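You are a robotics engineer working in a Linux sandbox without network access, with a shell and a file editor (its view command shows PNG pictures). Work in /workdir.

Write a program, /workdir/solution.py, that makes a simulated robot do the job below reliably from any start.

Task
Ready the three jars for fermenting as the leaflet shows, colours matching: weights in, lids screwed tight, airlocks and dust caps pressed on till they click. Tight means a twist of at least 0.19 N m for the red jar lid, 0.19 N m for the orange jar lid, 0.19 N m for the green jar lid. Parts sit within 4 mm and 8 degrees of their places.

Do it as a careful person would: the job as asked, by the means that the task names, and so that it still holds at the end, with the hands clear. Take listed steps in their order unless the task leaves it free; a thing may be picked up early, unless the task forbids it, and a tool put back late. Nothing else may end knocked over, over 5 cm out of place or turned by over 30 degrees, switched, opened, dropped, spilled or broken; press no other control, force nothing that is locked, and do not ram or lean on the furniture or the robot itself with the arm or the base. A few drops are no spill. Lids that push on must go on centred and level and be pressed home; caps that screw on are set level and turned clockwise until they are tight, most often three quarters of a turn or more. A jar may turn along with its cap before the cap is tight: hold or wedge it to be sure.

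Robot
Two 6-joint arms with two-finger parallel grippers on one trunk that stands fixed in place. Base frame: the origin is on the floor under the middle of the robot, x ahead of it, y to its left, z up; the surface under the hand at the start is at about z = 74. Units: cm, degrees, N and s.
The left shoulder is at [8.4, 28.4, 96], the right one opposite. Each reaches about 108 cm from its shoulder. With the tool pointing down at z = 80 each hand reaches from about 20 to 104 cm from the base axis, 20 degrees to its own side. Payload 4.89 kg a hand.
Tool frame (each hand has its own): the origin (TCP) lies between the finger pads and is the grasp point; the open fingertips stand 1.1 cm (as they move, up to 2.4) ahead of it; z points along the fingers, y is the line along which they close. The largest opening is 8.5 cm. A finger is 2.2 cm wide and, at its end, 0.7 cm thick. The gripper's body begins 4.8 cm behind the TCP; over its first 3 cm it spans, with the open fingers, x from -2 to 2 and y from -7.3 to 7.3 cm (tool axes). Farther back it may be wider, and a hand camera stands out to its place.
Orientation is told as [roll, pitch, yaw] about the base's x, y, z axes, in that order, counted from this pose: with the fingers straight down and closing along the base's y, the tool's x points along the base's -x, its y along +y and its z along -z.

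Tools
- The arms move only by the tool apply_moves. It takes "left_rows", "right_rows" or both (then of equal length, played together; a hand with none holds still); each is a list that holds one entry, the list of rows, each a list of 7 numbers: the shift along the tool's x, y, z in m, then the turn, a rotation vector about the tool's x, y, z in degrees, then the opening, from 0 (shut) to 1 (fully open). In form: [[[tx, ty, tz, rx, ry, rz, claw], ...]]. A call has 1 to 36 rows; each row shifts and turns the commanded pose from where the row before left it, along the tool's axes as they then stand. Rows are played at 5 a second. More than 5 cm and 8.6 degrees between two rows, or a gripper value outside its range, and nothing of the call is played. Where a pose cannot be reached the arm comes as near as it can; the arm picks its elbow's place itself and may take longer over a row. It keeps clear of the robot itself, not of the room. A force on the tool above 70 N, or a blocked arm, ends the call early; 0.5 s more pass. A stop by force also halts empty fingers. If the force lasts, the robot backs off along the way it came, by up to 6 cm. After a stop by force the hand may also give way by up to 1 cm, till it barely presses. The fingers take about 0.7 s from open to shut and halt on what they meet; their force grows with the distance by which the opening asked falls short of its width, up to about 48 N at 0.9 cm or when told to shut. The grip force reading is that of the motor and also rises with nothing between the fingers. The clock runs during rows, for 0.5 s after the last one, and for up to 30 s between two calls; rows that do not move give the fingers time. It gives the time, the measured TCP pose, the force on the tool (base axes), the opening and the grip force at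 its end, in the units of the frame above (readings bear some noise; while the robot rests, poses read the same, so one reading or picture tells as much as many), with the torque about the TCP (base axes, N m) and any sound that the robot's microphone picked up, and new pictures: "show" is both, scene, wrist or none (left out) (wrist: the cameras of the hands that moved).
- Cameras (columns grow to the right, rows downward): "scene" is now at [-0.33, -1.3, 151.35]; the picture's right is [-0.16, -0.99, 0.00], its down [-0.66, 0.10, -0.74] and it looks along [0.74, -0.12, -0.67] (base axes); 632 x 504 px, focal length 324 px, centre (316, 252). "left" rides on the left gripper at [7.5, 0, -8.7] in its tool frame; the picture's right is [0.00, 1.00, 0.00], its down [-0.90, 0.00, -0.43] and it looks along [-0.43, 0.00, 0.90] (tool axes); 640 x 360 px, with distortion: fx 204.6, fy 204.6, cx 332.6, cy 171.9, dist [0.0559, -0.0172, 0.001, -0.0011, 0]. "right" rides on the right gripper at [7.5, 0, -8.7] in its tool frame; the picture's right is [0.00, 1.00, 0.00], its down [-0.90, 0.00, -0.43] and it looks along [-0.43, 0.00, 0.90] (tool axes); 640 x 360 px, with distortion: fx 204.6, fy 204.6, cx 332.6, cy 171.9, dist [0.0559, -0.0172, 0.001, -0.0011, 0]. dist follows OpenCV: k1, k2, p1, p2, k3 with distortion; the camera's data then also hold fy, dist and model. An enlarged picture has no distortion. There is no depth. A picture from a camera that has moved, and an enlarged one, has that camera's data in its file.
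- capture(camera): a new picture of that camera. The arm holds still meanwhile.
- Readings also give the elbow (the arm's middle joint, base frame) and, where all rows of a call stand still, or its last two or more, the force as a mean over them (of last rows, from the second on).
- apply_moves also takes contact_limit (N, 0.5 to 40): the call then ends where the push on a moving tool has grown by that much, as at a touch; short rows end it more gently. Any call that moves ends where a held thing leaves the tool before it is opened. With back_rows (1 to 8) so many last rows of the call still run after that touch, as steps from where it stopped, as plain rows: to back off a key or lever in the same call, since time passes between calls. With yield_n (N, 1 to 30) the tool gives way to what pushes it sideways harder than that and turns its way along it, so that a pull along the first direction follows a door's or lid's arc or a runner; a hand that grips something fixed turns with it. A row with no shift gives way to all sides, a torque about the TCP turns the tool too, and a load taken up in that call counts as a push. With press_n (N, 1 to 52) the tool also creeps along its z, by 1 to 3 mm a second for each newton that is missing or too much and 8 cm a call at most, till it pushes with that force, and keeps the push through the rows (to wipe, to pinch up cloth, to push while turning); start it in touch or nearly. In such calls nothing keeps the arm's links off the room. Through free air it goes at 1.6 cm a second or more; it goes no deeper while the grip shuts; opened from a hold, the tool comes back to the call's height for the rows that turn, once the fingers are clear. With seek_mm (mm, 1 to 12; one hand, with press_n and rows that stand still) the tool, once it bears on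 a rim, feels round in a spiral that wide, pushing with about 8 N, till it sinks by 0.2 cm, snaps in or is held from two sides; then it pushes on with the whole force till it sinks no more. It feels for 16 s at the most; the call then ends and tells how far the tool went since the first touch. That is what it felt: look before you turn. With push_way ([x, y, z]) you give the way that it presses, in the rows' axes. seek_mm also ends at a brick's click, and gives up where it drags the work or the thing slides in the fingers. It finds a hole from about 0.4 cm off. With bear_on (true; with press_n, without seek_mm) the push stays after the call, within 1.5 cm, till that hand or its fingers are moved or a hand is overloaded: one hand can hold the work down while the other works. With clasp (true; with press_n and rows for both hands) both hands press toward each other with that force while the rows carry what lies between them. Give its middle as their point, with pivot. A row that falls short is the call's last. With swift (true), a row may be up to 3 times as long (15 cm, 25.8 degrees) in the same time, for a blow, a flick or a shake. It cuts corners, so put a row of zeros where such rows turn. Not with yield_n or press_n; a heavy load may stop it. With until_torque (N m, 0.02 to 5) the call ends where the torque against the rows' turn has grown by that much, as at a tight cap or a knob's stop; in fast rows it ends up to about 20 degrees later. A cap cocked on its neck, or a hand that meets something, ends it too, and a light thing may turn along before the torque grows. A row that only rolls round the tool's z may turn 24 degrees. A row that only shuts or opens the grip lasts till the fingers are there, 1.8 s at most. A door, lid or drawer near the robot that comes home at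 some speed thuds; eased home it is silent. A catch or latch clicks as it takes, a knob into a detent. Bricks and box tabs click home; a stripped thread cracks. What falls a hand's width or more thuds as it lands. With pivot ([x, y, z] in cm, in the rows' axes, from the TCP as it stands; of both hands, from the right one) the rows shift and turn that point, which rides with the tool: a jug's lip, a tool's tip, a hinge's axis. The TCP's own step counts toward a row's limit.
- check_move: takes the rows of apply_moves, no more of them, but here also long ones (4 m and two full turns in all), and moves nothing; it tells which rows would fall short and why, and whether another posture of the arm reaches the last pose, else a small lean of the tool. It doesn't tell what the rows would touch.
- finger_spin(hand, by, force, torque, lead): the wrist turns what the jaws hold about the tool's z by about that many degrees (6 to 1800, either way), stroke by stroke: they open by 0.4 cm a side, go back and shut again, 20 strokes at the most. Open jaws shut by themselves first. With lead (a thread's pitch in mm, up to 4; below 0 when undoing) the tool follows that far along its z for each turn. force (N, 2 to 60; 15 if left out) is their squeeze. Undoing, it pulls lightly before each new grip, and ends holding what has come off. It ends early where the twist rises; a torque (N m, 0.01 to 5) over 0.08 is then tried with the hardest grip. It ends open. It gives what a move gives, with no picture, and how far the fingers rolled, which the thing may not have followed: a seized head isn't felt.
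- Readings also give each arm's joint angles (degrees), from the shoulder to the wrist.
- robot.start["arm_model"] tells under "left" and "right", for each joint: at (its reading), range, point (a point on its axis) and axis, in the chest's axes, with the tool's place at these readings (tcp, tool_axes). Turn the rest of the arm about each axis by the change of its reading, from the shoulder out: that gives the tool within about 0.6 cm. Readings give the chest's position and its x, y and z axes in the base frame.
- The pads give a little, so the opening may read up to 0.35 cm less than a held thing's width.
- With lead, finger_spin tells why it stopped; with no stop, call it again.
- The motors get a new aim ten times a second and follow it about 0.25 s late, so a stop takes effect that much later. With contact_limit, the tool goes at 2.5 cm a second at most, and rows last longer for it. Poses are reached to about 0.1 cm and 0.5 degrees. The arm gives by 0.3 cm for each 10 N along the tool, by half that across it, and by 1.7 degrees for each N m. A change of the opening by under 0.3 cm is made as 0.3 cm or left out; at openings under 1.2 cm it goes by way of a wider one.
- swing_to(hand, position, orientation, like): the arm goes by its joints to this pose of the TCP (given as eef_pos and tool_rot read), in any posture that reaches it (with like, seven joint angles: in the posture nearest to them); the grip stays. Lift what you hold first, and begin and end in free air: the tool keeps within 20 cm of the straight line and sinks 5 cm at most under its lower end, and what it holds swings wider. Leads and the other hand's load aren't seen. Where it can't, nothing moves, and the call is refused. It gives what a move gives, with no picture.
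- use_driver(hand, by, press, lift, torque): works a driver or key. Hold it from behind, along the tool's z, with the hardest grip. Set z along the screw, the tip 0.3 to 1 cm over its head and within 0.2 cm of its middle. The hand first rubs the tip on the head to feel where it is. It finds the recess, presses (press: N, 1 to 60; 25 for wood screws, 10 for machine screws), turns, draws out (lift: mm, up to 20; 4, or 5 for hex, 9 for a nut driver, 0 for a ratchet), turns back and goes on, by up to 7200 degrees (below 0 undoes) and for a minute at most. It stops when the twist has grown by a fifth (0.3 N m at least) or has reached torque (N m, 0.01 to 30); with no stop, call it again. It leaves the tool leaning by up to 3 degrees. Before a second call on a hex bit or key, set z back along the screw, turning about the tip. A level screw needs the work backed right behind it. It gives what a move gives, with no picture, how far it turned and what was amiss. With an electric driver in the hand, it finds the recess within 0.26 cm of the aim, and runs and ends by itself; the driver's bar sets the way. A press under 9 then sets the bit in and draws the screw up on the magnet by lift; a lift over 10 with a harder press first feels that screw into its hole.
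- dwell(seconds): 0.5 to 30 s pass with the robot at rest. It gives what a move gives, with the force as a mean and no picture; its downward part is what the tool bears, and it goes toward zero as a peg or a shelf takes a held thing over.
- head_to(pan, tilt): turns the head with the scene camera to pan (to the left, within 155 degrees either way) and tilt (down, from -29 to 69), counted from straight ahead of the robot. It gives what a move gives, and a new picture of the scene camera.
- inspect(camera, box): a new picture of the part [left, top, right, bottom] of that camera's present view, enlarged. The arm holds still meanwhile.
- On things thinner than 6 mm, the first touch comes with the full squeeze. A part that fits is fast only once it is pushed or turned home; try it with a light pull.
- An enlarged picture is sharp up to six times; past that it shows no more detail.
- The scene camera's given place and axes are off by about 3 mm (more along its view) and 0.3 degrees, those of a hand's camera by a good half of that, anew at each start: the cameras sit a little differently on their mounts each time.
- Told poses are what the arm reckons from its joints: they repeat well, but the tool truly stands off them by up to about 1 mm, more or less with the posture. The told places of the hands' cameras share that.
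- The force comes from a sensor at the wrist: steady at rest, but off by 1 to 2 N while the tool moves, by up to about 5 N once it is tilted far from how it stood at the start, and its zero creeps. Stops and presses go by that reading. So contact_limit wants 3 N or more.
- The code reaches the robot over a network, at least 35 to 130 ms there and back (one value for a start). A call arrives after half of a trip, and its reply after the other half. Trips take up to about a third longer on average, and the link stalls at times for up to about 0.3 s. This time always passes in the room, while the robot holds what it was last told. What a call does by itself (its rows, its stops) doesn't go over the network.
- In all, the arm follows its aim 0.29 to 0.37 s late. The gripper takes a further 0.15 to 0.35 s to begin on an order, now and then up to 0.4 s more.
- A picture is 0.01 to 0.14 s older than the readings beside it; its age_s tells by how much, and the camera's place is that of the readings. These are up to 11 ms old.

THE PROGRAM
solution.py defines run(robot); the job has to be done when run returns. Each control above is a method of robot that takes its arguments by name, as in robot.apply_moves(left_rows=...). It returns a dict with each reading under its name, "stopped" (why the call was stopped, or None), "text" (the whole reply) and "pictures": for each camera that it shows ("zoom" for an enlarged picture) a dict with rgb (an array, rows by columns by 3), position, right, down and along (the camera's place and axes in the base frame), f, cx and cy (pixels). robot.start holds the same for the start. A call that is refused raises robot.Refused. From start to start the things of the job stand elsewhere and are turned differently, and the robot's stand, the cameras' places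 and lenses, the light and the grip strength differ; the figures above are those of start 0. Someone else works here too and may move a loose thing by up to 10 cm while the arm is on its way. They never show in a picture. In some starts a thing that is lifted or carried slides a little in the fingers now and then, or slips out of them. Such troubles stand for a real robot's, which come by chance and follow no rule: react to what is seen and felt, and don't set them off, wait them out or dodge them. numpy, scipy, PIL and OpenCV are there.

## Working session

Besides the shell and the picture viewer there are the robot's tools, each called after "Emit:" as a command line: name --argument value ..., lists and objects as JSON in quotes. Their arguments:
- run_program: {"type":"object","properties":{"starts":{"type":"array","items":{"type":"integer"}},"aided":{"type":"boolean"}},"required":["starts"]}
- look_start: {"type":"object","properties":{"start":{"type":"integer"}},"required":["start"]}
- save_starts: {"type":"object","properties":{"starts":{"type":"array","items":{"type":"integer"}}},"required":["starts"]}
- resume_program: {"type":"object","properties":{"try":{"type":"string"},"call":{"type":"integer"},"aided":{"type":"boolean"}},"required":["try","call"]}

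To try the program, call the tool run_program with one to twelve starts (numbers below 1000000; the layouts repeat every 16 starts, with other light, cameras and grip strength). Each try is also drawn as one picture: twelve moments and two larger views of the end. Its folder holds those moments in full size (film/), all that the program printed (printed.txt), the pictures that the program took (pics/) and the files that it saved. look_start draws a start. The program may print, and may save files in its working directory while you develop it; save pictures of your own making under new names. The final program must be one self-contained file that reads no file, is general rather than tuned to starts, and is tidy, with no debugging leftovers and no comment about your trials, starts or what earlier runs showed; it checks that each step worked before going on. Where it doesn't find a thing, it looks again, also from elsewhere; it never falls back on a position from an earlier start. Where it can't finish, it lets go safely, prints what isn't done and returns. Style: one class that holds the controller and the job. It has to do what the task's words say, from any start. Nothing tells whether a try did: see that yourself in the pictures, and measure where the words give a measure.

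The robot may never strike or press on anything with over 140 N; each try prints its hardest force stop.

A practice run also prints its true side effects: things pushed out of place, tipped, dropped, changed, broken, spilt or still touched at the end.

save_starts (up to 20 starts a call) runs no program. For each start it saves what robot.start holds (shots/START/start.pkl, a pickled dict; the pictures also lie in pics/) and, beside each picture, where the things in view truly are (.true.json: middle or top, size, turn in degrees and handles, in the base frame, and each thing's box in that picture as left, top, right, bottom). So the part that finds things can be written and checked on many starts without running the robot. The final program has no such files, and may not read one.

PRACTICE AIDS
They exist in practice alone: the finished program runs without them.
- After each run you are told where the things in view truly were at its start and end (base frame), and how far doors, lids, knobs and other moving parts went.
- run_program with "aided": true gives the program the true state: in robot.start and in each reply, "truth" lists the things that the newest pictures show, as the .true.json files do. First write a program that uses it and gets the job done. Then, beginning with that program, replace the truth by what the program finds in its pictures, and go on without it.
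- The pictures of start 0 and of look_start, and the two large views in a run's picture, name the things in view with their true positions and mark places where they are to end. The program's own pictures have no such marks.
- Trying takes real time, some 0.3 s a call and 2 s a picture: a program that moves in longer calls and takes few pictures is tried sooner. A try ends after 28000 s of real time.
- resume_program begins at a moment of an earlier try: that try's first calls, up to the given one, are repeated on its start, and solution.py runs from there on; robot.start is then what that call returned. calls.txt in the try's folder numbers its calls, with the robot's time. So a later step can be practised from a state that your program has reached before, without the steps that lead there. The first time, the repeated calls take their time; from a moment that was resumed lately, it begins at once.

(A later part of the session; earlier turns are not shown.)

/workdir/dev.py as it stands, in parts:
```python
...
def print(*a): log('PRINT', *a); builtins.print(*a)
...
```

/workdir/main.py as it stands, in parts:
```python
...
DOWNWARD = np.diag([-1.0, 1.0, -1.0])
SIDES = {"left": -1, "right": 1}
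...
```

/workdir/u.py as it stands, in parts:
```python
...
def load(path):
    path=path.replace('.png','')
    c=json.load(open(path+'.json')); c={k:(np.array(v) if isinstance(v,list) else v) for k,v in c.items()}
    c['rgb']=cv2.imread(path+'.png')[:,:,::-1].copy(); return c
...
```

```bash
cd /workdir && grep -n "MOUNT\|ADVANCE\|PRINT\|ASIDE" runs/012_start5/log.txt | head -80; echo; awk '/MOUNT .* lid/{c++} c==1{print; n++} n>22{exit}' runs/012_start5/log.txt | cut -c1-260
```

```text
38:ADVANCE jar call 19
51:MOUNT orange jar orange
61:ADVANCE jar call 35
72:MOUNT red jar red
81:ADVANCE jar call 48
93:MOUNT green jar green
102:ADVANCE weight call 62
114:ASIDE third weight
122:ADVANCE weight call 76
134:MOUNT third weight green
144:ADVANCE weight call 91
156:ASIDE first weight
164:ADVANCE weight call 105
176:MOUNT first weight orange
185:ADVANCE weight call 119
198:ASIDE second weight
209:ADVANCE weight call 136
223:PRINT Trying again: the second weight doesn't lie as the grasp was planned.
224:ADVANCE weight call 146
235:MOUNT second weight red
245:ADVANCE lid call 160
256:MOUNT green lid green
300:ADVANCE lid call 208
312:MOUNT orange lid orange
358:ADVANCE lid call 259
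369:MOUNT red lid red
414:ADVANCE airlock call 308
425:MOUNT green airlock green
453:ADVANCE airlock call 340
464:MOUNT red airlock red
484:ADVANCE airlock call 362
611:ADVANCE airlock call 414
623:MOUNT orange airlock orange
648:PRINT Trying again: the seat of the orange airlock isn't to be seen clearly.
649:ASIDE orange airlock
657:ADVANCE airlock call 440
669:MOUNT orange airlock orange
685:ADVANCE cap call 461
699:MOUNT orange cap orange
711:ADVANCE cap call 478
723:MOUNT red cap red
737:ADVANCE cap call 497
749:MOUNT green cap green

MOUNT green lid green
  #168 t316.0 travel r n13 [ 88.39 -26.95  89.88 -44.9   -0.3 ] F [0.3, 0.1, -0.5] M [-0.01, 0.05, -0.01] w 5.77 48.5  
  fit99 z44 check_load green lid q0.79 d[-0.08  0.02  0.07] err [-0.22  0.2   0.05] tilt 0.2/0 prior err [-0.14  0.19 -0.02] tilt 0.2/0
  fit100 z44 check_load green lid q0.78 d[-0.08  0.02  0.08] err [-0.22  0.21  0.06] tilt 0.3/0 prior err [-0.14  0.19 -0.02] tilt 0.2/0
  fit101 z44 find_seat green jar q1.10 d[-0.   0.1  0. ] err [-0.23  0.15  0.05] tilt 0.0/0 
  #170 t317.9 glide r n4 [ 86.29 -24.82  88.41 -44.9   -0.3 ] F [0.9, 0.3, 0.0] M [-0.03, 0.14, -0.01] w 5.77 47.9  
  #171 t320.8 insert r n15 [ 86.29 -24.79  86.88 -44.9   -0.3 ] F [0.3, 0.9, -0.1] M [-0.02, 0.08, -0.01] w 5.77 47.0 {'contact_limit': 3.5} stopped in row 11 (right hand): TOUCH; the
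  #172 t324.5 roll r n11 [  86.51  -24.86   86.76 -165.3    -0.5 ] F [3.3, -0.6, 11.2] M [0.01, 0.03, 0.05] w 5.77 47.5 {'press_n': 12, 'until_torque': 0.12} 
  #173 t325.8 press r n3 [  86.33  -24.87   86.78 -165.3    -0.3 ] F [2.8, -0.3, 1.7] M [-0.06, -0.08, 0.01] w 5.77 47.1 {'press_n': 1} 
  #174 t327.3 grip r n2 [  86.32  -24.84   86.66 -165.3     0.2 ] F [0.4, -0.3, -0.6] M [0.06, 0.09, -0.02] w 7.18 0.0  
  #175 t330.9 roll r n15 [  86.33  -24.83   86.63 -195.4     0.4 ] F [0.7, 0.1, -0.5] M [-0.01, 0.12, -0.01] w 7.18 0.1  
  #176 t333.2 grip r n2 [  86.33  -24.86   86.66 -195.5     0.3 ] F [0.1, -0.8, -0.5] M [0.07, 0.06, -0.02] w 5.81 47.4  
  #177 t341.1 roll r n28 [  86.38  -24.77   86.29 -151.3    -0.4 ] F [1.0, 0.2, 0.1] M [0.02, -0.04, -0.04] w 5.81 48.0 {'press_n': 12, 'until_torque': 0.12} stopped in row 28 (right hand): the torque grew by the amount asked; the commanded pose is
  #178 t342.4 press r n3 [  86.38  -24.77   86.29 -151.4    -0.3 ] F [0.1, 0.3, 1.7] M [0.02, -0.02, 0.01] w 5.81 47.1 {'press_n': 1} 
  #179 t343.9 grip r n2 [  86.37  -24.78   86.15 -151.4    -0.3 ] F [0.2, -0.2, 0.1] M [0.04, 0.03, 0.01] w 7.22 0.0  
  #180 t347.6 roll r n15 [  86.35  -24.81   86.11 -194.9     0.1 ] F [-0.4, 0.0, -0.5] M [0.01, -0.02, 0.0] w 7.22 0.0  
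  #181 t349.9 grip r n2 [  86.36  -24.78   86.16 -195.     -0.  ] F [0.0, -0.2, -0.7] M [0.06, 0.02, -0.01] w 5.73 47.6  
  #182 t351.1 roll r n28 [  86.44  -24.81   86.15 -212.8    -0.2 ] F [0.0, 0.6, 1.4] M [0.0, 0.09, -0.03] w 5.73 47.3 {'press_n': 12, 'until_torque': 0.12} stopped in row 3 (right hand): the torque grew by the amount asked; the commanded pose is 
  #183 t354.2 roll r n15 [  86.6   -24.79   86.13 -226.1    -0.4 ] F [-2.2, 0.3, 2.4] M [-0.02, 0.13, -0.03] w 5.73 47.0 {'press_n': 23, 'until_torque': 0.30000000000000004} stopped in row 9 (right hand): the torque grew by the amount asked; the commanded pose
  #184 t355.2 roll r n25 [  86.58  -24.83   86.12 -231.9    -0.6 ] F [1.0, -1.9, -0.3] M [-0.01, 0.06, -0.03] w 5.73 47.2 {'press_n': 12, 'until_torque': 0.12} stopped in row 3 (right hand): the torque grew by the amount asked; the commanded pose is 
  #185 t356.7 roll r n15 [  86.6   -24.6    86.15 -237.1    -0.4 ] F [-3.1, -0.7, 1.4] M [-0.07, 0.13, -0.03] w 5.73 47.5 {'press_n': 23, 'until_torque': 0.30000000000000004} stopped in row 4 (right hand): the torque grew by the amount asked; the commanded pos
  #186 t357.9 roll r n24 [  86.61  -24.62   86.15 -252.1    -0.8 ] F [-1.3, -2.7, 0.2] M [-0.06, 0.18, -0.07] w 5.73 47.4 {'press_n': 12, 'until_torque': 0.12} stopped in row 3 (right hand): the torque grew by the amount asked; the commanded pose is 
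  #187 t359.5 roll r n15 [  86.62  -24.56   86.14 -258.     -0.7 ] F [-1.9, -0.9, 2.5] M [0.0, 0.16, -0.03] w 5.73 47.3 {'press_n': 23, 'until_torque': 0.34} stopped in row 5 (right hand): the torque grew by the amount asked; the commanded pose is 
```

```bash
cd /workdir && sed -n '278,300p;414,484p' runs/012_start5/log.txt | cut -c1-230 | sed 's/stopped in row/SR/; s/the torque grew by the amount asked.*/TQ/; s/(right hand)//'
```

```text
  #187 t359.5 roll r n15 [  86.62  -24.56   86.14 -258.     -0.7 ] F [-1.9, -0.9, 2.5] M [0.0, 0.16, -0.03] w 5.73 47.3 {'press_n': 23, 'until_torque': 0.34} SR 5 : TQ
  #188 t360.7 roll r n23 [ 86.61 -24.58  86.14  86.9   -0.8 ] F [-0.2, -1.6, 0.3] M [-0.09, 0.11, -0.06] w 5.73 47.2 {'press_n': 12, 'until_torque': 0.12} SR 3 : TQ
  #189 t362.1 roll r n15 [ 86.69 -24.57  86.13  82.8   -0.8 ] F [-2.1, -0.5, 2.8] M [-0.06, 0.05, -0.03] w 5.73 47.1 {'press_n': 23, 'until_torque': 0.33} SR 4 : TQ
  #190 t363.3 roll r n21 [ 86.66 -24.62  86.13  66.2   -0.9 ] F [-0.9, -2.2, 0.3] M [-0.12, 0.12, -0.09] w 5.73 47.0 {'press_n': 12, 'until_torque': 0.12} SR 3 : TQ
  #191 t365.1 roll r n15 [ 86.68 -24.54  86.12  60.1   -0.7 ] F [-2.5, -0.6, 3.6] M [0.0, 0.18, -0.05] w 5.73 47.2 {'press_n': 23, 'until_torque': 0.36} SR 4 : TQ
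  #192 t366.2 roll r n19 [ 86.66 -24.54  86.11  47.8   -0.5 ] F [0.5, -0.5, -0.3] M [0.03, 0.01, -0.06] w 5.73 47.2 {'press_n': 12, 'until_torque': 0.12} SR 3 : TQ
  #193 t367.7 roll r n15 [ 86.69 -24.56  86.11  43.5   -0.5 ] F [-1.8, -0.5, 2.4] M [0.01, 0.07, -0.04] w 5.73 47.3 {'press_n': 23, 'until_torque': 0.33} SR 4 : TQ
  #194 t368.9 roll r n18 [ 86.67 -24.59  86.11  29.1   -0.3 ] F [0.2, -0.8, 0.4] M [-0.03, 0.02, -0.06] w 5.73 47.2 {'press_n': 12, 'until_torque': 0.12} SR 3 : TQ
  #195 t370.3 roll r n15 [ 86.72 -24.58  86.11  25.3   -0.2 ] F [-2.4, -1.5, 3.2] M [-0.03, 0.1, -0.06] w 5.73 47.3 {'press_n': 23, 'until_torque': 0.33} SR 4 : TQ
  #196 t371.5 roll r n16 [ 86.69 -24.59  86.11   8.    -0.  ] F [-0.5, -1.7, 0.1] M [-0.05, 0.03, -0.06] w 5.73 47.1 {'press_n': 12, 'until_torque': 0.12} SR 3 : TQ
  #197 t372.9 roll r n15 [ 86.73 -24.56  86.11   3.9    0.2 ] F [-1.8, -1.0, 2.2] M [0.03, 0.11, -0.04] w 5.73 46.8 {'press_n': 23, 'until_torque': 0.33} SR 4 : TQ
  #198 t374.1 roll r n15 [ 86.69 -24.59  86.1   -8.01   0.5 ] F [-0.1, -1.4, 0.3] M [-0.08, 0.06, -0.06] w 5.73 47.4 {'press_n': 12, 'until_torque': 0.12} SR 3 : TQ
  #199 t375.4 roll r n15 [ 86.74 -24.58  86.1  -11.21   0.5 ] F [-2.5, -1.5, 2.6] M [-0.08, 0.12, -0.07] w 5.73 47.3 {'press_n': 23, 'until_torque': 0.33} SR 4 : TQ
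  #200 t376.5 roll r n13 [ 86.7  -24.59  86.1  -25.21   0.8 ] F [0.2, -1.4, 0.1] M [-0.08, 0.03, -0.06] w 5.73 46.7 {'press_n': 12, 'until_torque': 0.12} SR 3 : TQ
  #201 t377.8 roll r n15 [ 86.71 -24.59  86.1  -28.51   0.7 ] F [-2.1, -1.8, 2.5] M [-0.04, 0.17, -0.07] w 5.73 47.6 {'press_n': 23, 'until_torque': 0.33} SR 4 : TQ
  #202 t379.0 roll r n12 [ 86.68 -24.6   86.09 -43.61   1.  ] F [-0.1, -1.7, 0.2] M [-0.05, -0.03, -0.05] w 5.73 47.4 {'press_n': 12, 'until_torque': 0.12} SR 3 : TQ
  #203 t380.3 roll r n15 [ 86.71 -24.58  86.09 -46.21   0.9 ] F [-1.6, -1.5, 2.6] M [0.02, 0.06, -0.04] w 5.73 47.5 {'press_n': 23, 'until_torque': 0.32} SR 4 : TQ
  #204 t381.5 roll r n10 [ 86.7  -24.59  86.09 -60.51   1.2 ] F [-0.1, -2.2, 1.3] M [-0.06, 0.06, -0.05] w 5.73 47.3 {'press_n': 12, 'until_torque': 0.12} SR 3 : TQ
  #205 t382.8 roll r n15 [ 86.73 -24.56  86.09 -63.92   1.1 ] F [-2.0, -0.7, 2.3] M [-0.09, 0.09, -0.04] w 5.73 47.4 {'press_n': 23, 'until_torque': 0.32} SR 4 : TQ
  #206 t384.1 press r n3 [ 86.75 -24.57  86.1  -63.81   1.  ] F [-2.4, 0.0, 0.2] M [-0.04, 0.14, -0.01] w 5.73 46.9 {'press_n': 1} 
  #207 t385.6 grip r n2 [ 86.75 -24.58  86.1  -63.81   1.  ] F [0.2, 0.3, -1.0] M [-0.03, 0.05, -0.01] w 7.06 0.0  
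  #208 t387.1 glide r n4 [ 86.77 -24.56  90.23 -63.79   1.1 ] F [0.3, -0.2, -0.6] M [0.04, 0.07, -0.01] w 7.06 0.0  
ADVANCE lid call 208
ADVANCE airlock call 308
TAKE green airlock [ 71.77 -30.11  75.58] right [ 72.17 -32.11  76.47 -78.76 -45.  ] open 6.0 cost 6.0 direct True
  #309 t573.2 travel r n26 [ 72.25 -32.19  80.73 -78.56 -44.9 ] F [-1.0, 3.2, 1.5] M [-0.45, -0.08, 0.01] w 6.04 0.0  
  fit116 z51 refind green airlock q0.73 d[0.1  0.01 0.  ] err [-0.03  0.2  -0.02] tilt 90.0/90 
  fit117 z51 refind green airlock q0.74 d[0.1  0.01 0.  ] err [-0.03  0.2  -0.02] tilt 90.0/90 
  #311 t574.3 glide r n1 [ 72.27 -32.03  79.64 -78.56 -44.9 ] F [-0.7, 2.6, 1.0] M [-0.36, -0.06, 0.04] w 6.04 0.0  
  #312 t576.6 glide r n8 [ 72.28 -32.12  76.49 -78.53 -45.2 ] F [-1.0, 2.9, 1.1] M [-0.37, -0.09, 0.01] w 6.04 0.0 {'contact_limit': 5} 
  fit118 z52 refind green airlock q0.67 d[0.02 0.01 0.  ] err [-0.01  0.21 -0.02] tilt 90.0/90 
  fit119 z52 refind green airlock q0.69 d[0.02 0.01 0.  ] err [-0.01  0.21 -0.02] tilt 90.0/90 
  #314 t578.5 grip r n2 [ 72.28 -32.12  76.51 -78.53 -45.2 ] F [-1.2, 3.0, 1.7] M [-0.42, -0.11, 0.0] w 3.2 47.7  
  #315 t580.0 glide r n4 [ 72.32 -32.14  80.71 -78.53 -45.3 ] F [-0.7, 2.7, 0.7] M [-0.33, -0.04, 0.03] w 3.2 48.3  
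MOUNT green airlock green
  #316 t585.6 travel r n24 [ 85.32 -24.68  93.66   0.32  44.4 ] F [3.4, 0.6, -1.1] M [-0.04, 0.3, -0.07] w 3.2 48.2  
  fit120 z53 check_load green airlock q0.79 d[-0.1  -0.03 -0.02] err [-0.16 -0.01 -0.23] tilt 0.4/1 prior err [-0.06  0.01 -0.21] tilt 0.5/1
  fit121 z53 check_load green airlock q0.77 d[-0.11 -0.03 -0.02] err [-0.18 -0.01 -0.23] tilt 0.3/1 prior err [-0.06  0.01 -0.21] tilt 0.5/1
  fit122 z53 find_seat green lid q0.77 d[0.11 0.25 0.  ] err [-0.42 -0.01  0.  ] tilt 0.0/0 
  #318 t586.9 glide r n2 [ 85.43 -24.48  92.12  -0.23  44.9 ] F [3.4, 0.6, -0.4] M [-0.03, 0.35, -0.06] w 3.2 47.7  
  #319 t589.3 insert r n13 [ 85.42 -24.46  91.24  -0.23  44.9 ] F [3.4, 0.2, 0.4] M [0.0, 0.36, -0.03] w 3.2 47.6 {'contact_limit': 3.5} SR 9 : TOUCH; the 
  #320 t590.2 glide r n1 [ 85.45 -24.48  91.99  -0.23  44.9 ] F [3.5, 0.5, -1.1] M [-0.03, 0.3, -0.07] w 3.2 47.7  
  #321 t591.1 glide r n1 [ 85.63 -24.5   92.2   -0.23  44.9 ] F [3.6, 0.7, -1.1] M [-0.04, 0.32, -0.07] w 3.2 47.7  
  #322 t593.7 insert r n13 [ 85.69 -24.48  91.06  -0.23  45.  ] F [4.3, 0.5, -0.1] M [-0.04, 0.28, -0.06] w 3.2 47.7 {'contact_limit': 3.5} SR 10 : TOUCH; the
  #323 t594.6 glide r n1 [ 85.62 -24.48  91.88  -0.23  44.9 ] F [3.3, 0.8, -1.2] M [-0.05, 0.26, -0.09] w 3.2 47.9  
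  #324 t595.5 glide r n1 [ 85.51 -24.35  92.16   0.27  44.9 ] F [4.1, 0.3, -1.4] M [-0.01, 0.32, -0.05] w 3.2 47.7  
  #325 t596.4 insert r n1 [ 85.39 -24.35  92.19   0.27  44.9 ] F [3.5, 0.5, -0.9] M [-0.04, 0.31, -0.06] w 3.2 47.6  
  #326 t598.7 insert r n13 [ 85.39 -24.34  91.23   0.27  44.9 ] F [3.5, 0.4, 0.2] M [-0.01, 0.35, -0.03] w 3.2 47.9 {'contact_limit': 3.5} SR 9 : TOUCH; the 
  #327 t599.6 glide r n1 [ 85.41 -24.34  92.02   0.28  44.8 ] F [3.7, 0.4, -1.5] M [0.0, 0.27, -0.06] w 3.2 47.8  
  #328 t600.5 glide r n1 [ 85.28 -24.55  92.17   0.27  44.9 ] F [3.9, 0.7, -1.2] M [-0.05, 0.33, -0.08] w 3.2 47.9  
  #329 t602.9 insert r n13 [ 85.25 -24.56  91.24   0.27  44.9 ] F [3.6, 0.4, 0.2] M [-0.02, 0.36, -0.06] w 3.2 48.0 {'contact_limit': 3.5} SR 9 : TOUCH; the 
  #330 t603.8 glide r n1 [ 85.26 -24.55  91.96   0.27  44.9 ] F [3.9, 0.3, -1.3] M [-0.01, 0.31, -0.04] w 3.2 47.8  
  #331 t604.7 glide r n1 [ 85.44 -24.66  92.2   -0.23  44.9 ] F [3.5, 0.9, -1.3] M [-0.07, 0.28, -0.11] w 3.2 48.1  
  #332 t607.1 insert r n13 [ 85.43 -24.66  91.23  -0.23  44.9 ] F [3.4, 0.5, -0.1] M [-0.01, 0.32, -0.06] w 3.2 47.9 {'contact_limit': 3.5} SR 9 : TOUCH; the 
  #333 t608.0 glide r n1 [ 85.41 -24.68  92.    -0.23  44.9 ] F [4.2, 0.2, -1.3] M [0.01, 0.34, -0.03] w 3.2 47.8  
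  #334 t608.9 glide r n1 [ 85.73 -24.46  92.19  -0.23  44.9 ] F [3.4, 0.2, -1.0] M [0.02, 0.29, -0.03] w 3.2 47.7  
  #335 t609.8 insert r n1 [ 85.81 -24.6   92.18  -0.23  44.9 ] F [3.6, 0.1, -1.0] M [0.01, 0.31, -0.02] w 3.2 47.9  
  #336 t612.4 insert r n13 [ 85.75 -24.56  91.03  -0.16  44.9 ] F [4.8, 0.9, -0.5] M [-0.02, 0.33, -0.07] w 3.2 48.1 {'contact_limit': 3.5} SR 10 : TOUCH; the
  #337 t613.9 press r n4 [ 85.79 -24.5   90.43  -0.16  45.6 ] F [4.0, 0.0, 14.2] M [0.02, 0.33, -0.02] w 3.2 48.2 {'press_n': 14} 
  #338 t615.2 press r n3 [ 85.82 -24.49  90.46  -0.16  45.1 ] F [3.9, 0.2, 3.2] M [0.03, 0.35, -0.02] w 3.2 47.8 {'press_n': 3} 
  #339 t616.7 grip r n2 [ 85.83 -24.51  90.25  -0.26  44.6 ] F [3.9, 0.7, -0.3] M [-0.04, 0.41, -0.08] w 4.45 0.0  
  #340 t618.2 glide r n4 [ 85.82 -24.53  95.02  -0.25  44.5 ] F [4.1, 0.7, -1.1] M [-0.04, 0.34, -0.08] w 4.45 0.2  
ADVANCE airlock call 340
TAKE red airlock [ 76.5  -52.69  75.58] right [ 74.78 -51.59  76.47 147.37 -45.  ] open 6.0 cost 6.5 direct True
  #341 t624.9 travel r n29 [  74.9   -51.63   80.63 -212.4   -45.  ] F [3.8, -0.7, -1.0] M [0.04, 0.32, -0.17] w 6.04 0.1  
  fit123 z54 refind red airlock q0.76 d[ 0.29 -0.05  0.  ] err [ 0.18  0.05 -0.02] tilt 90.0/90 
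  fit124 z54 refind red airlock q0.75 d[ 0.08 -0.1   0.  ] err [ 0.18  0.05 -0.02] tilt 90.0/90 
  #343 t626.0 glide r n1 [  75.04  -51.61   79.61 -212.4   -45.  ] F [3.8, -0.8, -0.8] M [0.06, 0.34, -0.16] w 6.04 0.0  
  #344 t628.1 glide r n7 [  75.1   -51.71   76.49 -212.4   -45.  ] F [3.8, -0.8, -0.7] M [0.07, 0.34, -0.14] w 6.04 0.0 {'contact_limit': 5} 
  fit125 z55 refind red airlock q0.73 d[ 0.02 -0.01  0.  ] err [ 0.21  0.04 -0.02] tilt 90.0/90 
  fit126 z55 refind red airlock q0.76 d[ 0.03 -0.01  0.  ] err [ 0.21  0.05 -0.02] tilt 90.0/90 
  #346 t630.0 grip r n2 [  75.09  -51.7    76.49 -212.4   -45.  ] F [3.8, -0.8, -0.7] M [0.07, 0.32, -0.14] w 3.2 48.0  
  #347 t631.5 glide r n4 [  75.07  -51.69   80.75 -212.4   -45.  ] F [3.9, -0.7, -2.2] M [-0.03, 0.22, -0.17] w 3.2 48.0  
MOUNT red airlock red
  #348 t638.1 travel r n29 [85.64 -7.76 93.66  0.   45.4 ] F [3.8, 0.3, -1.2] M [0.0, 0.32, -0.03] w 3.2 48.4  
  fit127 z56 check_load red airlock q0.79 d[-0.06 -0.04  0.11] err [-0.2   0.   -0.14] tilt 1.8/1 prior err [-0.14  0.04 -0.25] tilt 0.4/1
  fit128 z56 check_load red airlock q0.81 d[-0.1  -0.04  0.13] err [-0.23 -0.   -0.12] tilt 2.2/1 prior err [-0.14  0.04 -0.25] tilt 0.4/1
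  fit129 z56 find_seat red lid q0.75 d[-0.13  0.23  0.  ] err [-0.51  0.01  0.  ] tilt 0.0/0 
  #350 t640.0 travel r n5 [85.51 -7.43 93.55 -0.2  43.  ] F [3.9, 0.4, -0.7] M [-0.01, 0.42, -0.04] w 3.2 47.6  
  fit130 z57 check_load red airlock q0.72 d[-0.06 -0.02 -0.01] err [-0.3   0.01 -0.17] tilt 0.7/2 prior err [-0.24  0.03 -0.17] tilt 0.3/2
  fit131 z57 check_load red airlock q0.70 d[-0.06 -0.02 -0.01] err [-0.3   0.01 -0.18] tilt 0.7/2 prior err [-0.24  0.03 -0.17] tilt 0.3/2
  fit132 z57 find_seat red lid q0.76 d[0. 0. 0.] err [-0.51  0.01  0.  ] tilt 0.0/0 
  #352 t641.3 glide r n2 [85.56 -7.51 92.01 -0.1  43.  ] F [4.3, 0.5, -0.5] M [-0.01, 0.44, -0.06] w 3.2 47.7  
  #353 t642.2 insert r n1 [85.52 -7.36 91.98 -0.17 43.  ] F [3.8, 0.6, -0.9] M [-0.03, 0.37, -0.05] w 3.2 48.8  
  #354 t644.5 insert r n13 [85.5  -7.35 91.14 -0.17 43.  ] F [3.6, 0.4, 0.3] M [0.0, 0.41, -0.05] w 3.2 47.8 {'contact_limit': 3.5} SR 8 : TOUCH; the 
  #355 t645.4 glide r n1 [85.59 -7.45 91.95 -0.2  43.  ] F [4.3, 0.3, -1.3] M [-0.01, 0.36, -0.04] w 3.2 47.9  
  #356 t646.3 glide r n1 [85.67 -7.36 92.    0.32 43.5 ] F [3.8, 0.3, -1.4] M [-0.02, 0.31, -0.04] w 3.2 48.1  
  #357 t647.2 insert r n1 [85.67 -7.44 91.96  0.32 43.5 ] F [3.6, 0.7, -1.4] M [-0.05, 0.29, -0.08] w 3.2 48.0  
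  #358 t649.7 insert r n13 [85.75 -7.45 90.88  0.32 43.5 ] F [4.5, 0.7, -1.5] M [-0.04, 0.29, -0.06] w 3.2 47.4 {'contact_limit': 3.5} SR 10 : TOUCH; the
  #359 t651.2 press r n4 [85.68 -7.44 90.35  0.26 44.1 ] F [5.9, 0.1, 13.0] M [-0.09, 0.09, -0.06] w 3.2 48.3 {'press_n': 14} 
  #360 t652.5 press r n3 [85.73 -7.44 90.39  0.29 43.5 ] F [5.0, 0.6, 3.2] M [-0.08, 0.2, -0.09] w 3.2 48.3 {'press_n': 3} 
  #361 t654.2 grip r n2 [85.64 -7.45 90.15  0.26 43.  ] F [3.9, 0.2, -0.9] M [0.01, 0.36, -0.02] w 4.45 0.0  
  #362 t655.7 glide r n4 [85.64 -7.45 95.04  0.26 43.  ] F [3.1, 0.4, -1.5] M [-0.01, 0.22, -0.05] w 4.45 0.1  
ADVANCE airlock call 362
```

```bash
cd /workdir && sed -n '657,770p' runs/012_start5/log.txt | cut -c1-200 | sed 's/stopped in row/SR/; s/the torque grew by the amount asked.*/TQ/; s/(right hand)//' | grep -v "travel\|glide"
```

```text
ADVANCE airlock call 440
TAKE orange airlock [72.5  -9.98 75.58] right [ 72.5  -12.02  76.47 -90.   -45.  ] open 6.0 cost 6.3 direct True
  fit258 z94 refind orange airlock q0.69 d[0.2  0.02 0.  ] err [-0.1   0.23 -0.02] tilt 90.0/90 
  fit259 z94 refind orange airlock q0.69 d[0.06 0.02 0.  ] err [-0.1   0.24 -0.02] tilt 90.0/90 
  fit260 z95 refind orange airlock q0.60 d[0.04 0.02 0.  ] err [-0.06  0.26 -0.02] tilt 90.0/90 
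  fit261 z95 refind orange airlock q0.60 d[0.04 0.03 0.  ] err [-0.06  0.26 -0.02] tilt 90.0/90 
  #447 t799.3 grip r n2 [ 72.71 -12.01  76.49 -89.52 -45.3 ] F [-0.3, 2.7, 0.8] M [-0.35, 0.02, 0.01] w 3.16 46.1  
MOUNT orange airlock orange
  fit262 z96 check_load orange airlock q0.77 d[-0.12 -0.04  0.06] err [-0.19  0.07 -0.21] tilt 0.7/1 prior err [-0.08  0.11 -0.27] tilt 0.6/1
  fit263 z96 check_load orange airlock q0.76 d[-0.35 -0.04  0.16] err [-0.43  0.07 -0.11] tilt 2.1/1 prior err [-0.08  0.11 -0.27] tilt 0.6/1
  fit264 z96 find_seat orange lid q0.82 d[-0.07  0.36  0.  ] err [-0.52 -0.    0.  ] tilt 0.0/0 
  #452 t808.6 insert r n1 [ 85.36 -16.05  92.15   0.05  44.8 ] F [3.5, 0.4, -0.7] M [-0.02, 0.34, -0.04] w 3.16 47.0  
  #453 t811.1 insert r n13 [ 85.31 -16.05  91.16   0.05  44.8 ] F [3.8, 0.9, -0.1] M [-0.07, 0.37, -0.09] w 3.16 46.3 {'contact_limit': 3.5} SR 10 : TOUCH; the
  #456 t813.8 insert r n1 [ 85.55 -15.97  92.1    0.06  44.8 ] F [3.9, 0.2, -1.1] M [0.01, 0.35, -0.04] w 3.16 46.7  
  #457 t816.4 insert r n13 [ 85.6  -15.94  91.04   0.06  44.8 ] F [4.5, 0.6, -0.2] M [-0.04, 0.35, -0.05] w 3.16 47.1 {'contact_limit': 3.5} SR 10 : TOUCH; the
  #458 t817.9 press r n4 [ 85.63 -15.96  90.41  -0.03  45.2 ] F [6.0, 0.3, 10.0] M [-0.03, 0.21, -0.07] w 3.16 47.3 {'press_n': 14} 
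  #459 t819.2 press r n3 [ 85.63 -15.96  90.43  -0.03  44.8 ] F [5.1, 0.3, 3.1] M [-0.03, 0.2, -0.06] w 3.16 47.0 {'press_n': 3} 
  #460 t821.1 grip r n2 [ 85.65 -15.96  90.43   0.07  44.9 ] F [3.5, 0.6, -0.2] M [-0.05, 0.37, -0.07] w 4.45 0.0  
ADVANCE cap call 461
TAKE orange cap [ 66.19 -20.87  74.7 ] right [ 66.19 -20.87  76.58  -0.     0.  ] open 6.7 cost 3.5 direct True
  fit265 z97 refind orange cap q0.93 d[-0.05 -0.17  0.  ] err [-0.26  0.06  0.  ] tilt 0.0/0 
  fit266 z97 refind orange cap q0.93 d[-0.05 -0.02  0.  ] err [-0.26  0.06 -0.  ] tilt 0.0/0 
  fit267 z97 refind red cap q0.84 d[-0.08 -0.17  0.  ] err [-0.29  0.02  0.  ] tilt 0.0/0 
  fit268 z97 refind red cap q0.84 d[-0.08 -0.02  0.  ] err [-0.29  0.02 -0.  ] tilt 0.0/0 
  fit269 z98 refind orange cap q0.93 d[ 0.01 -0.03  0.  ] err [-0.25  0.03  0.  ] tilt 0.0/0 
  fit270 z98 refind orange cap q0.93 d[ 0.01 -0.03  0.  ] err [-0.25  0.03 -0.  ] tilt 0.0/0 
  #468 t832.6 grip r n2 [ 66.14 -21.11  76.53   0.3    0.1 ] F [0.6, -0.3, -0.5] M [0.04, 0.13, -0.01] w 3.86 47.5  
MOUNT orange cap orange
  fit271 z99 check_load orange cap q0.74 d[ 0.06 -0.06 -0.1 ] err [-0.17  0.01 -0.15] tilt 0.9/0 prior err [-0.23  0.07 -0.05] tilt 0.3/0
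  fit272 z99 check_load orange cap q0.74 d[ 0.08 -0.06 -0.12] err [-0.16  0.01 -0.17] tilt 1.0/0 prior err [-0.23  0.07 -0.05] tilt 0.3/0
  fit273 z99 find_seat orange airlock q0.83 d[ 0.28 -0.03  0.  ] err [-0.24 -0.03 -0.15] tilt 0.0/0 
  #473 t842.5 insert r n14 [ 86.53 -16.07  93.71   0.2    0.1 ] F [0.6, 0.1, 0.4] M [-0.02, 0.13, 0.0] w 3.86 47.7 {'contact_limit': 3.5} SR 11 : TOUCH; the
  #474 t844.0 press r n4 [ 86.57 -16.07  93.66   0.2    0.4 ] F [0.4, 0.0, 13.5] M [-0.05, 0.16, 0.01] w 3.86 47.4 {'press_n': 14} 
  #475 t845.5 press r n4 [ 86.61 -16.01  93.55   0.2    0.7 ] F [-0.7, -0.6, 21.9] M [-0.03, 0.19, 0.02] w 3.86 46.8 {'press_n': 22} heard: snap
  #476 t846.8 press r n3 [ 86.59 -16.02  93.58   0.2    0.3 ] F [1.1, -0.6, 5.3] M [0.03, 0.15, 0.0] w 3.86 47.1 {'press_n': 3} 
  #477 t848.7 grip r n2 [ 86.6  -16.02  93.6    0.2    0.1 ] F [0.9, -0.5, -0.3] M [0.06, 0.15, 0.01] w 5.07 0.1  
ADVANCE cap call 478
TAKE red cap [ 73.41 -21.48  74.7 ] right [ 73.41 -21.48  76.58  -0.     0.  ] open 6.7 cost 4.0 direct True
  fit274 z100 refind red cap q0.90 d[0.04 0.01 0.  ] err [-0.25  0.04 -0.  ] tilt 0.0/0 
  fit275 z100 refind red cap q0.90 d[0.04 0.01 0.  ] err [-0.25  0.04  0.  ] tilt 0.0/0 
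  fit276 z101 refind red cap q0.92 d[-0.03 -0.04  0.  ] err [-0.28 -0.01  0.  ] tilt 0.0/0 
  fit277 z101 refind red cap q0.92 d[-0.03 -0.04  0.  ] err [-0.28 -0.01 -0.  ] tilt 0.0/0 
  #485 t860.3 grip r n2 [ 73.38 -21.46  76.62  -0.2    0.1 ] F [1.1, 0.0, -0.1] M [0.01, 0.19, 0.01] w 3.82 47.8  
MOUNT red cap red
  fit278 z102 check_load red cap q0.78 d[-0.08 -0.04 -0.17] err [-0.    0.22 -0.15] tilt 0.4/0 prior err [0.08 0.26 0.02] tilt 0.2/0
  fit279 z102 check_load red cap q0.79 d[-0.08 -0.05 -0.19] err [-0.01  0.21 -0.17] tilt 0.5/0 prior err [0.08 0.26 0.02] tilt 0.2/0
  fit280 z102 find_seat red airlock q0.76 d[0.45 0.29 0.  ] err [ 0.03  0.3  -0.15] tilt 0.0/0 
  #490 t869.5 insert r n1 [  86.84   -7.2    95.2  -120.1     0.1 ] F [0.7, -0.3, -0.1] M [0.04, 0.13, 0.01] w 3.82 47.1  
  #491 t872.6 insert r n14 [  86.84   -7.2    93.78 -120.1     0.1 ] F [1.0, -0.6, 0.5] M [0.08, 0.16, 0.0] w 3.82 47.4 {'contact_limit': 3.5} SR 12 : TOUCH; the
  #492 t874.1 press r n4 [  86.84   -7.21   93.73 -120.1    -0.1 ] F [1.1, -0.4, 13.9] M [0.0, 0.24, 0.01] w 3.82 47.4 {'press_n': 14} 
  #493 t875.6 press r n4 [  86.87   -7.21   93.71 -120.1    -0.2 ] F [0.8, -0.4, 20.6] M [-0.02, 0.23, 0.01] w 3.82 47.6 {'press_n': 22} 
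  #494 t877.0 press r n4 [  86.82   -7.19   93.41 -120.     -0.3 ] F [0.4, -1.4, 27.4] M [0.01, 0.29, 0.04] w 3.82 46.0 {'press_n': 30} heard: snap, snap
  #495 t878.3 press r n3 [  86.88   -7.2    93.43 -120.     -0.1 ] F [1.0, -0.9, 4.0] M [0.13, 0.1, 0.02] w 3.82 46.2 {'press_n': 3} 
  #496 t880.3 grip r n2 [  86.85   -7.21   93.43 -120.1    -0.1 ] F [1.1, -0.4, 0.5] M [0.05, 0.19, 0.01] w 5.11 0.0  
ADVANCE cap call 497
TAKE green cap [ 95.62 -27.44  74.7 ] right [ 95.62 -27.44  76.58  30.     0.  ] open 6.7 cost 4.6 direct True
  fit281 z103 refind green cap q0.90 d[-0.01 -0.27  0.  ] err [-0.18 -0.1   0.  ] tilt 0.0/0 
  fit282 z103 refind green cap q0.90 d[-0.01  0.08  0.  ] err [-0.18 -0.1  -0.  ] tilt 0.0/0 
  fit283 z104 refind green cap q0.90 d[-0.01 -0.02  0.  ] err [-0.19 -0.12  0.  ] tilt 0.0/0 
  fit284 z104 refind green cap q0.89 d[-0.01 -0.02  0.  ] err [-0.19 -0.12 -0.  ] tilt 0.0/0 
  #504 t894.5 grip r n2 [ 95.6  -27.75  76.59  30.     0.2 ] F [1.0, -0.3, -0.2] M [0.05, 0.18, 0.01] w 3.86 46.6  
MOUNT green cap green
  fit285 z105 check_load green cap q0.83 d[ 0.05 -0.04 -0.07] err [-0.15  0.   -0.1 ] tilt 2.9/0 prior err [-0.2   0.04 -0.03] tilt 0.2/0
  fit286 z105 check_load green cap q0.82 d[ 0.06 -0.04 -0.08] err [-0.15  0.   -0.11] tilt 3.0/0 prior err [-0.2   0.04 -0.03] tilt 0.2/0
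  fit287 z105 find_seat green airlock q0.79 d[ 0.19 -0.02  0.  ] err [-0.23 -0.03 -0.15] tilt 0.0/0 
  #509 t904.0 insert r n14 [ 86.53 -24.51  93.78  -0.2    0.1 ] F [1.2, -0.3, 1.9] M [0.07, 0.18, 0.02] w 3.86 47.5 {'contact_limit': 3.5} SR 11 : TOUCH; the
  #510 t905.5 press r n4 [ 86.59 -24.51  93.75  -0.2    0.3 ] F [0.4, -0.4, 14.4] M [0.04, 0.22, 0.0] w 3.86 46.9 {'press_n': 14} 
  #511 t907.0 press r n4 [ 86.62 -24.48  93.73  -0.2    0.6 ] F [0.8, -0.6, 22.5] M [0.04, 0.22, 0.01] w 3.86 46.9 {'press_n': 22} 
  #512 t908.5 press r n4 [ 86.7  -24.49  93.59  -0.2    1.  ] F [0.1, 0.0, 28.0] M [0.06, 0.12, 0.02] w 3.86 47.3 {'press_n': 30} heard: snap
  #513 t909.8 press r n3 [ 86.64 -24.47  93.63  -0.2    0.4 ] F [1.7, 0.0, 5.1] M [0.0, 0.01, 0.0] w 3.86 47.1 {'press_n': 3} 
  #514 t911.7 grip r n2 [ 86.63 -24.48  93.65  -0.2    0.4 ] F [0.9, -0.3, 0.2] M [0.03, 0.16, 0.0] w 5.11 0.0  
```

```bash
cd /workdir && cat t5.py; sed -n '1,38p' runs/012_start5/log.txt | cut -c1-220; python - <<'E'
import pickle,numpy as np
from main import *
np.set_printoptions(precision=3,suppress=True,linewidth=200)
for s in range(16):
    st=pickle.load(open(f'shots/{s}/start.pkl','rb')); o=[]
    for h in SIDES:
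        R=Rotation.from_euler('xyz',st[h+'_tool_rot'],degrees=True).as_matrix()@DOWNWARD; p=st['pictures'][h]
        o+=[(np.array(p['position'])-st[h+'_eef_pos'])@R,np.array(p['along'])@R,round(p['f'],1),st[h+'_width']]
    print(s,*o)
E
```

```text
import sys,pickle
exec(open('src/a_base.py').read()+open('src/b_see.py').read())
from u import load,zooms,DS,truth
np.set_printoptions(precision=3,suppress=True,linewidth=200)
V=pickle.load(open('/tmp/V.pkl','rb'))
def model(c):
    yi,yo,zb,zf,yr=c
    L=[((1.1,yi,-2.3),(1.1,yi,.3)),((1.1,yo,-2.3),(1.1,yo,-.1)),((1.1,yi,zb),(1.1,yo,zb)),((1.1,yi,zf),(1.1,yo,zf)),((-1.1,yr,-2.3),(-1.1,yr,.2))]
    E=[]
    for a,b in L:
        for s in(1,-1):
            A=np.array(a)*(1,s,1);B=np.array(b)*(1,s,1); E.append(line(A,B,length(B-A)/10.5))
    return [np.concatenate(x) for x in zip(*E)]
c=np.array([4.52,5.07,-2.5,.95,4.37])
for it in range(4):
    O=[];D=[]
    for v in V:
        P,T=model(c); done=np.zeros(3)
        for k in range(3):
            b,q=match_edges(v,P+.17*done,T,.17*np.eye(3),done); done+=b
        O.append([*(-.17*done),q])
        M=[(model(c+.02*e)[0]-P) for e in np.eye(5)]
        b,q=match_edges(v,P+.17*done,T,[3*m for m in M],np.full(5,1e-9)); D.append(b*.06)
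    O=np.array(O);D=np.array(D); c=c+D.mean(0); print(c,'res sd',D.std(0),'mean off',O.mean(0),'sd',O.std(0))
NAME={'jar lid':'lid','dust cap':'cap','pickling weight':'weight'}
k=0;E=[]
for s in DS:
    st=pickle.load(open(f'shots/{s}/start.pkl','rb')); J=JarSetter(Record(start=st))
    for h,i in(('left',4),('right',7)):
        v=J.develop(J.view_of(load(zooms(s)[i]),'scene')); R=frames(np.array([0,0,0,0,10.])); es=[]
        for t in truth(s):
            kind=[b for a,b in NAME.items() if a in t['name']]
            if not kind: continue
            th=resting(Record(kind=kind[0]),np.array(t['centre']),0,0)
            px=project(v,th.pos)
            if not(60<px[0]<580 and 30<px[1]<230): continue
            e=[]
            for cal in(0,1):
                v2=copy_of(v,eye=v.eye+cal*R@O[k,:3]); f,q=J.fit(v2,th,[.3*X,.3*Y]); e+=list((f.pos-th.pos)[:2])
            if q>.6: es.append(e)
        print(s,h,O[k],len(es),np.mean(es,0) if es else ''); k+=1
        if es:E.append(np.mean(es,0))
print(np.mean(E,0),np.std(E,0))
  #2 t2.9 glide l n10 [ 47.97  54.05 108.1   -0.     0.1 ] F [0.1, -0.2, 0.0] M [0.02, -0.01, 0.01] w 8.5 0.0  
  #4 t4.9 glide r n6 [ 47.92 -58.   108.06   0.1    0.1 ] F [0.1, 0.3, 0.0] M [-0.05, 0.03, 0.0] w 8.5 0.0  
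votes -1.4866666666666668
  #9 t13.5 travel r n19 [ 88.4  -19.72  84.29 -60.2  -29.7 ] F [-2.0, 1.3, 1.2] M [-0.23, -0.27, -0.05] w 8.5 0.1  
  fit0 z5 refind holder q0.98 d[-0.22  0.12  0.  ] err [-0.14  0.21  0.  ] tilt 0.0/0 
  fit1 z5 refind holder q0.98 d[-0.07 -0.14  0.  ] err [-0.14  0.21  0.  ] tilt 0.0/0 
votes 0.0
  fit2 z5 search orange airlock q0.31 d[-0.67  0.84  0.  ] err [-39.06  32.47  -0.02] tilt 90.0/90 
  fit3 z5 search orange airlock q0.20 d[0.57 0.09 0.  ] err [-37.86  31.51  -0.02] tilt 90.0/90 
  fit4 z5 search orange airlock q0.13 d[0.13 0.01 0.  ] err [-38.14  31.72  -0.02] tilt 90.0/90 
  #11 t15.6 travel r n5 [ 89.68 -19.69  84.48 -59.8  -30.1 ] F [-1.8, 1.4, 0.6] M [-0.2, -0.23, -0.02] w 8.5 0.0  
  fit5 z6 search orange airlock q0.19 d[0.02 0.66 0.  ] err [-38.25  32.4   -0.02] tilt 90.0/90 
  fit6 z6 search orange airlock q0.19 d[0.45 0.1  0.  ] err [-37.76  31.5   -0.02] tilt 90.0/90 
  fit7 z6 search orange airlock q0.19 d[0.09 0.12 0.  ] err [-38.28  31.23  -0.02] tilt 90.0/90 
  #13 t18.4 travel r n9 [ 78.88 -11.86  84.71 -14.95 -29.7 ] F [-2.2, -0.4, 0.9] M [0.05, -0.34, -0.05] w 8.5 0.1  
  fit8 z7 search orange airlock q0.13 d[0.03 0.01 0.  ] err [-39.11  21.76  -0.02] tilt 90.0/90 
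  fit9 z7 search orange airlock q0.24 d[-0.07 -0.13  0.  ] err [-39.25  22.08  -0.02] tilt 90.0/90 
  fit10 z7 search orange airlock q0.25 d[-0.08  0.07  0.  ] err [-39.26  22.9   -0.02] tilt 90.0/90 
  #15 t23.2 travel r n19 [ 47.89 -57.9  108.09  -0.1   -0.3 ] F [0.1, 0.2, -0.3] M [-0.02, 0.02, -0.01] w 8.5 0.1  
  #16 t27.7 travel l n19 [ 77.31   6.02  84.46  30.   -30.1 ] F [-0.4, -0.9, 0.6] M [0.16, -0.1, -0.06] w 8.5 0.1  
  fit11 z8 search orange airlock q0.12 d[ 0.07 -0.11  0.  ] err [-39.    68.89  -0.02] tilt 90.0/90 
  fit12 z8 search orange airlock q0.19 d[-0.07 -0.17  0.  ] err [-39.2   68.63  -0.02] tilt 90.0/90 
  fit13 z8 search orange airlock q0.20 d[-0.03  0.07  0.  ] err [-39.21  68.02  -0.02] tilt 90.0/90 
  fit14 z8 search orange airlock q0.24 d[-0.09  0.02  0.  ] err [-37.87  51.49  -0.02] tilt 90.0/90 
  fit15 z8 search orange airlock q0.29 d[-0.36 -0.49  0.  ] err [-37.72  50.88  -0.02] tilt 90.0/90 
  fit16 z8 search orange airlock q0.28 d[-0.01  0.19  0.  ] err [-38.09  52.18  -0.02] tilt 90.0/90 
  fit17 z8 search orange airlock q0.39 d[ 0.24 -0.08  0.  ] err [-38.36  47.65  -0.02] tilt 90.0/90 
  fit18 z8 search orange airlock q0.27 d[-0.3   0.24  0.  ] err [-37.48  51.19  -0.02] tilt 90.0/90 
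  fit19 z8 search orange airlock q0.23 d[-0.16 -0.04  0.  ] err [-38.81  47.13  -0.02] tilt 90.0/90 
  fit20 z8 search orange airlock q0.26 d[-0.34 -0.02  0.  ] err [-37.7   51.52  -0.02] tilt 90.0/90 
  fit21 z8 search orange airlock q0.27 d[-0.28 -0.    0.  ] err [-38.06  51.64  -0.02] tilt 90.0/90 
  fit22 z8 search orange airlock q0.30 d[-0.45  0.28  0.  ] err [-38.59  52.25  -0.02] tilt 90.0/90 
  #18 t31.7 travel l n13 [ 84.22  27.64  84.72  30.05 -29.9 ] F [-0.1, -1.5, 1.2] M [0.24, -0.12, -0.11] w 8.5 0.0  
  fit23 z9 search orange airlock q0.10 d[-0.24  0.24  0.  ] err [-38.84  87.6   -0.02] tilt 90.0/90 
  fit24 z9 search orange airlock q0.20 d[-0.23  0.06  0.  ] err [-39.03  87.15  -0.02] tilt 90.0/90 
  fit25 z9 search orange airlock q0.21 d[-0.27  0.24  0.  ] err [-39.03  88.19  -0.02] tilt 90.0/90 
cam {'scene': array([-0.22,  0.12,  0.  ]), 'left': array([ 0.1 , -0.13,  0.02]), 'right': array([ 0.46, -0.18, -0.2 ])} missing ['orange airlock']
ADVANCE jar call 19
0 [ 7.62 -0.01 -8.74] [-0.429 -0.     0.903] 204.6 8.52 [ 7.51  0.02 -8.71] [-0.43  -0.001  0.903] 204.6 8.52
1 [ 7.47   0.093 -8.72 ] [-0.431 -0.001  0.902] 204.6 8.52 [ 7.5  -0.01 -8.7 ] [-0.431 -0.001  0.902] 204.6 8.52
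2 [ 7.64  0.03 -8.7 ] [-0.43   0.     0.903] 204.6 8.53 [ 7.545 -0.002 -8.697] [-0.43  -0.     0.903] 204.6 8.53
3 [ 7.53  0.08 -8.74] [-0.431  0.     0.902] 204.6 8.52 [ 7.52   0.023 -8.72 ] [-0.43  -0.001  0.903] 204.6 8.52
4 [ 7.47 -0.09 -8.73] [-0.431 -0.001  0.902] 204.6 8.53 [ 7.51 -0.02 -8.7 ] [-0.431 -0.001  0.902] 204.6 8.53
5 [ 7.445  0.06  -8.753] [-0.431  0.002  0.902] 204.6 8.5 [ 7.495  0.028 -8.707] [-0.432  0.001  0.902] 204.6 8.5
6 [ 7.49 -0.12 -8.72] [-0.43  -0.001  0.903] 204.6 8.52 [ 7.485 -0.016 -8.713] [-0.429 -0.     0.903] 204.6 8.52
7 [ 7.64   0.025 -8.7  ] [-0.429 -0.001  0.903] 204.6 8.51 [ 7.53   0.005 -8.69 ] [-0.429 -0.001  0.904] 204.6 8.51
8 [ 7.45  0.08 -8.72] [-0.429 -0.001  0.903] 204.6 8.53 [ 7.485 -0.02  -8.723] [-0.43  -0.001  0.903] 204.6 8.53
9 [ 7.46  0.08 -8.74] [-0.428 -0.     0.904] 204.6 8.51 [ 7.49 -0.01 -8.73] [-0.428  0.     0.904] 204.6 8.51
10 [ 7.45  -0.098 -8.7  ] [-0.43   0.     0.903] 204.6 8.52 [ 7.52 -0.01 -8.71] [-0.43  -0.     0.903] 204.6 8.52
11 [ 7.6    0.015 -8.73 ] [-0.43   0.001  0.903] 204.6 8.53 [ 7.5  -0.01 -8.69] [-0.43   0.001  0.903] 204.6 8.53
12 [ 7.62 -0.08 -8.7 ] [-0.431  0.001  0.902] 204.6 8.5 [ 7.515 -0.02  -8.703] [-0.431  0.001  0.903] 204.6 8.5
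13 [ 7.52  0.12 -8.72] [-0.431 -0.003  0.902] 204.6 8.52 [ 7.49  0.03 -8.72] [-0.43  -0.002  0.903] 204.6 8.52
14 [ 7.495  0.14  -8.707] [-0.432 -0.     0.902] 204.6 8.53 [ 7.51  0.01 -8.69] [-0.431 -0.     0.902] 204.6 8.53
15 [ 7.49  0.08 -8.71] [-0.432 -0.001  0.902] 204.6 8.5 [ 7.51  0.01 -8.71] [-0.432 -0.001  0.902] 204.6 8.5
```

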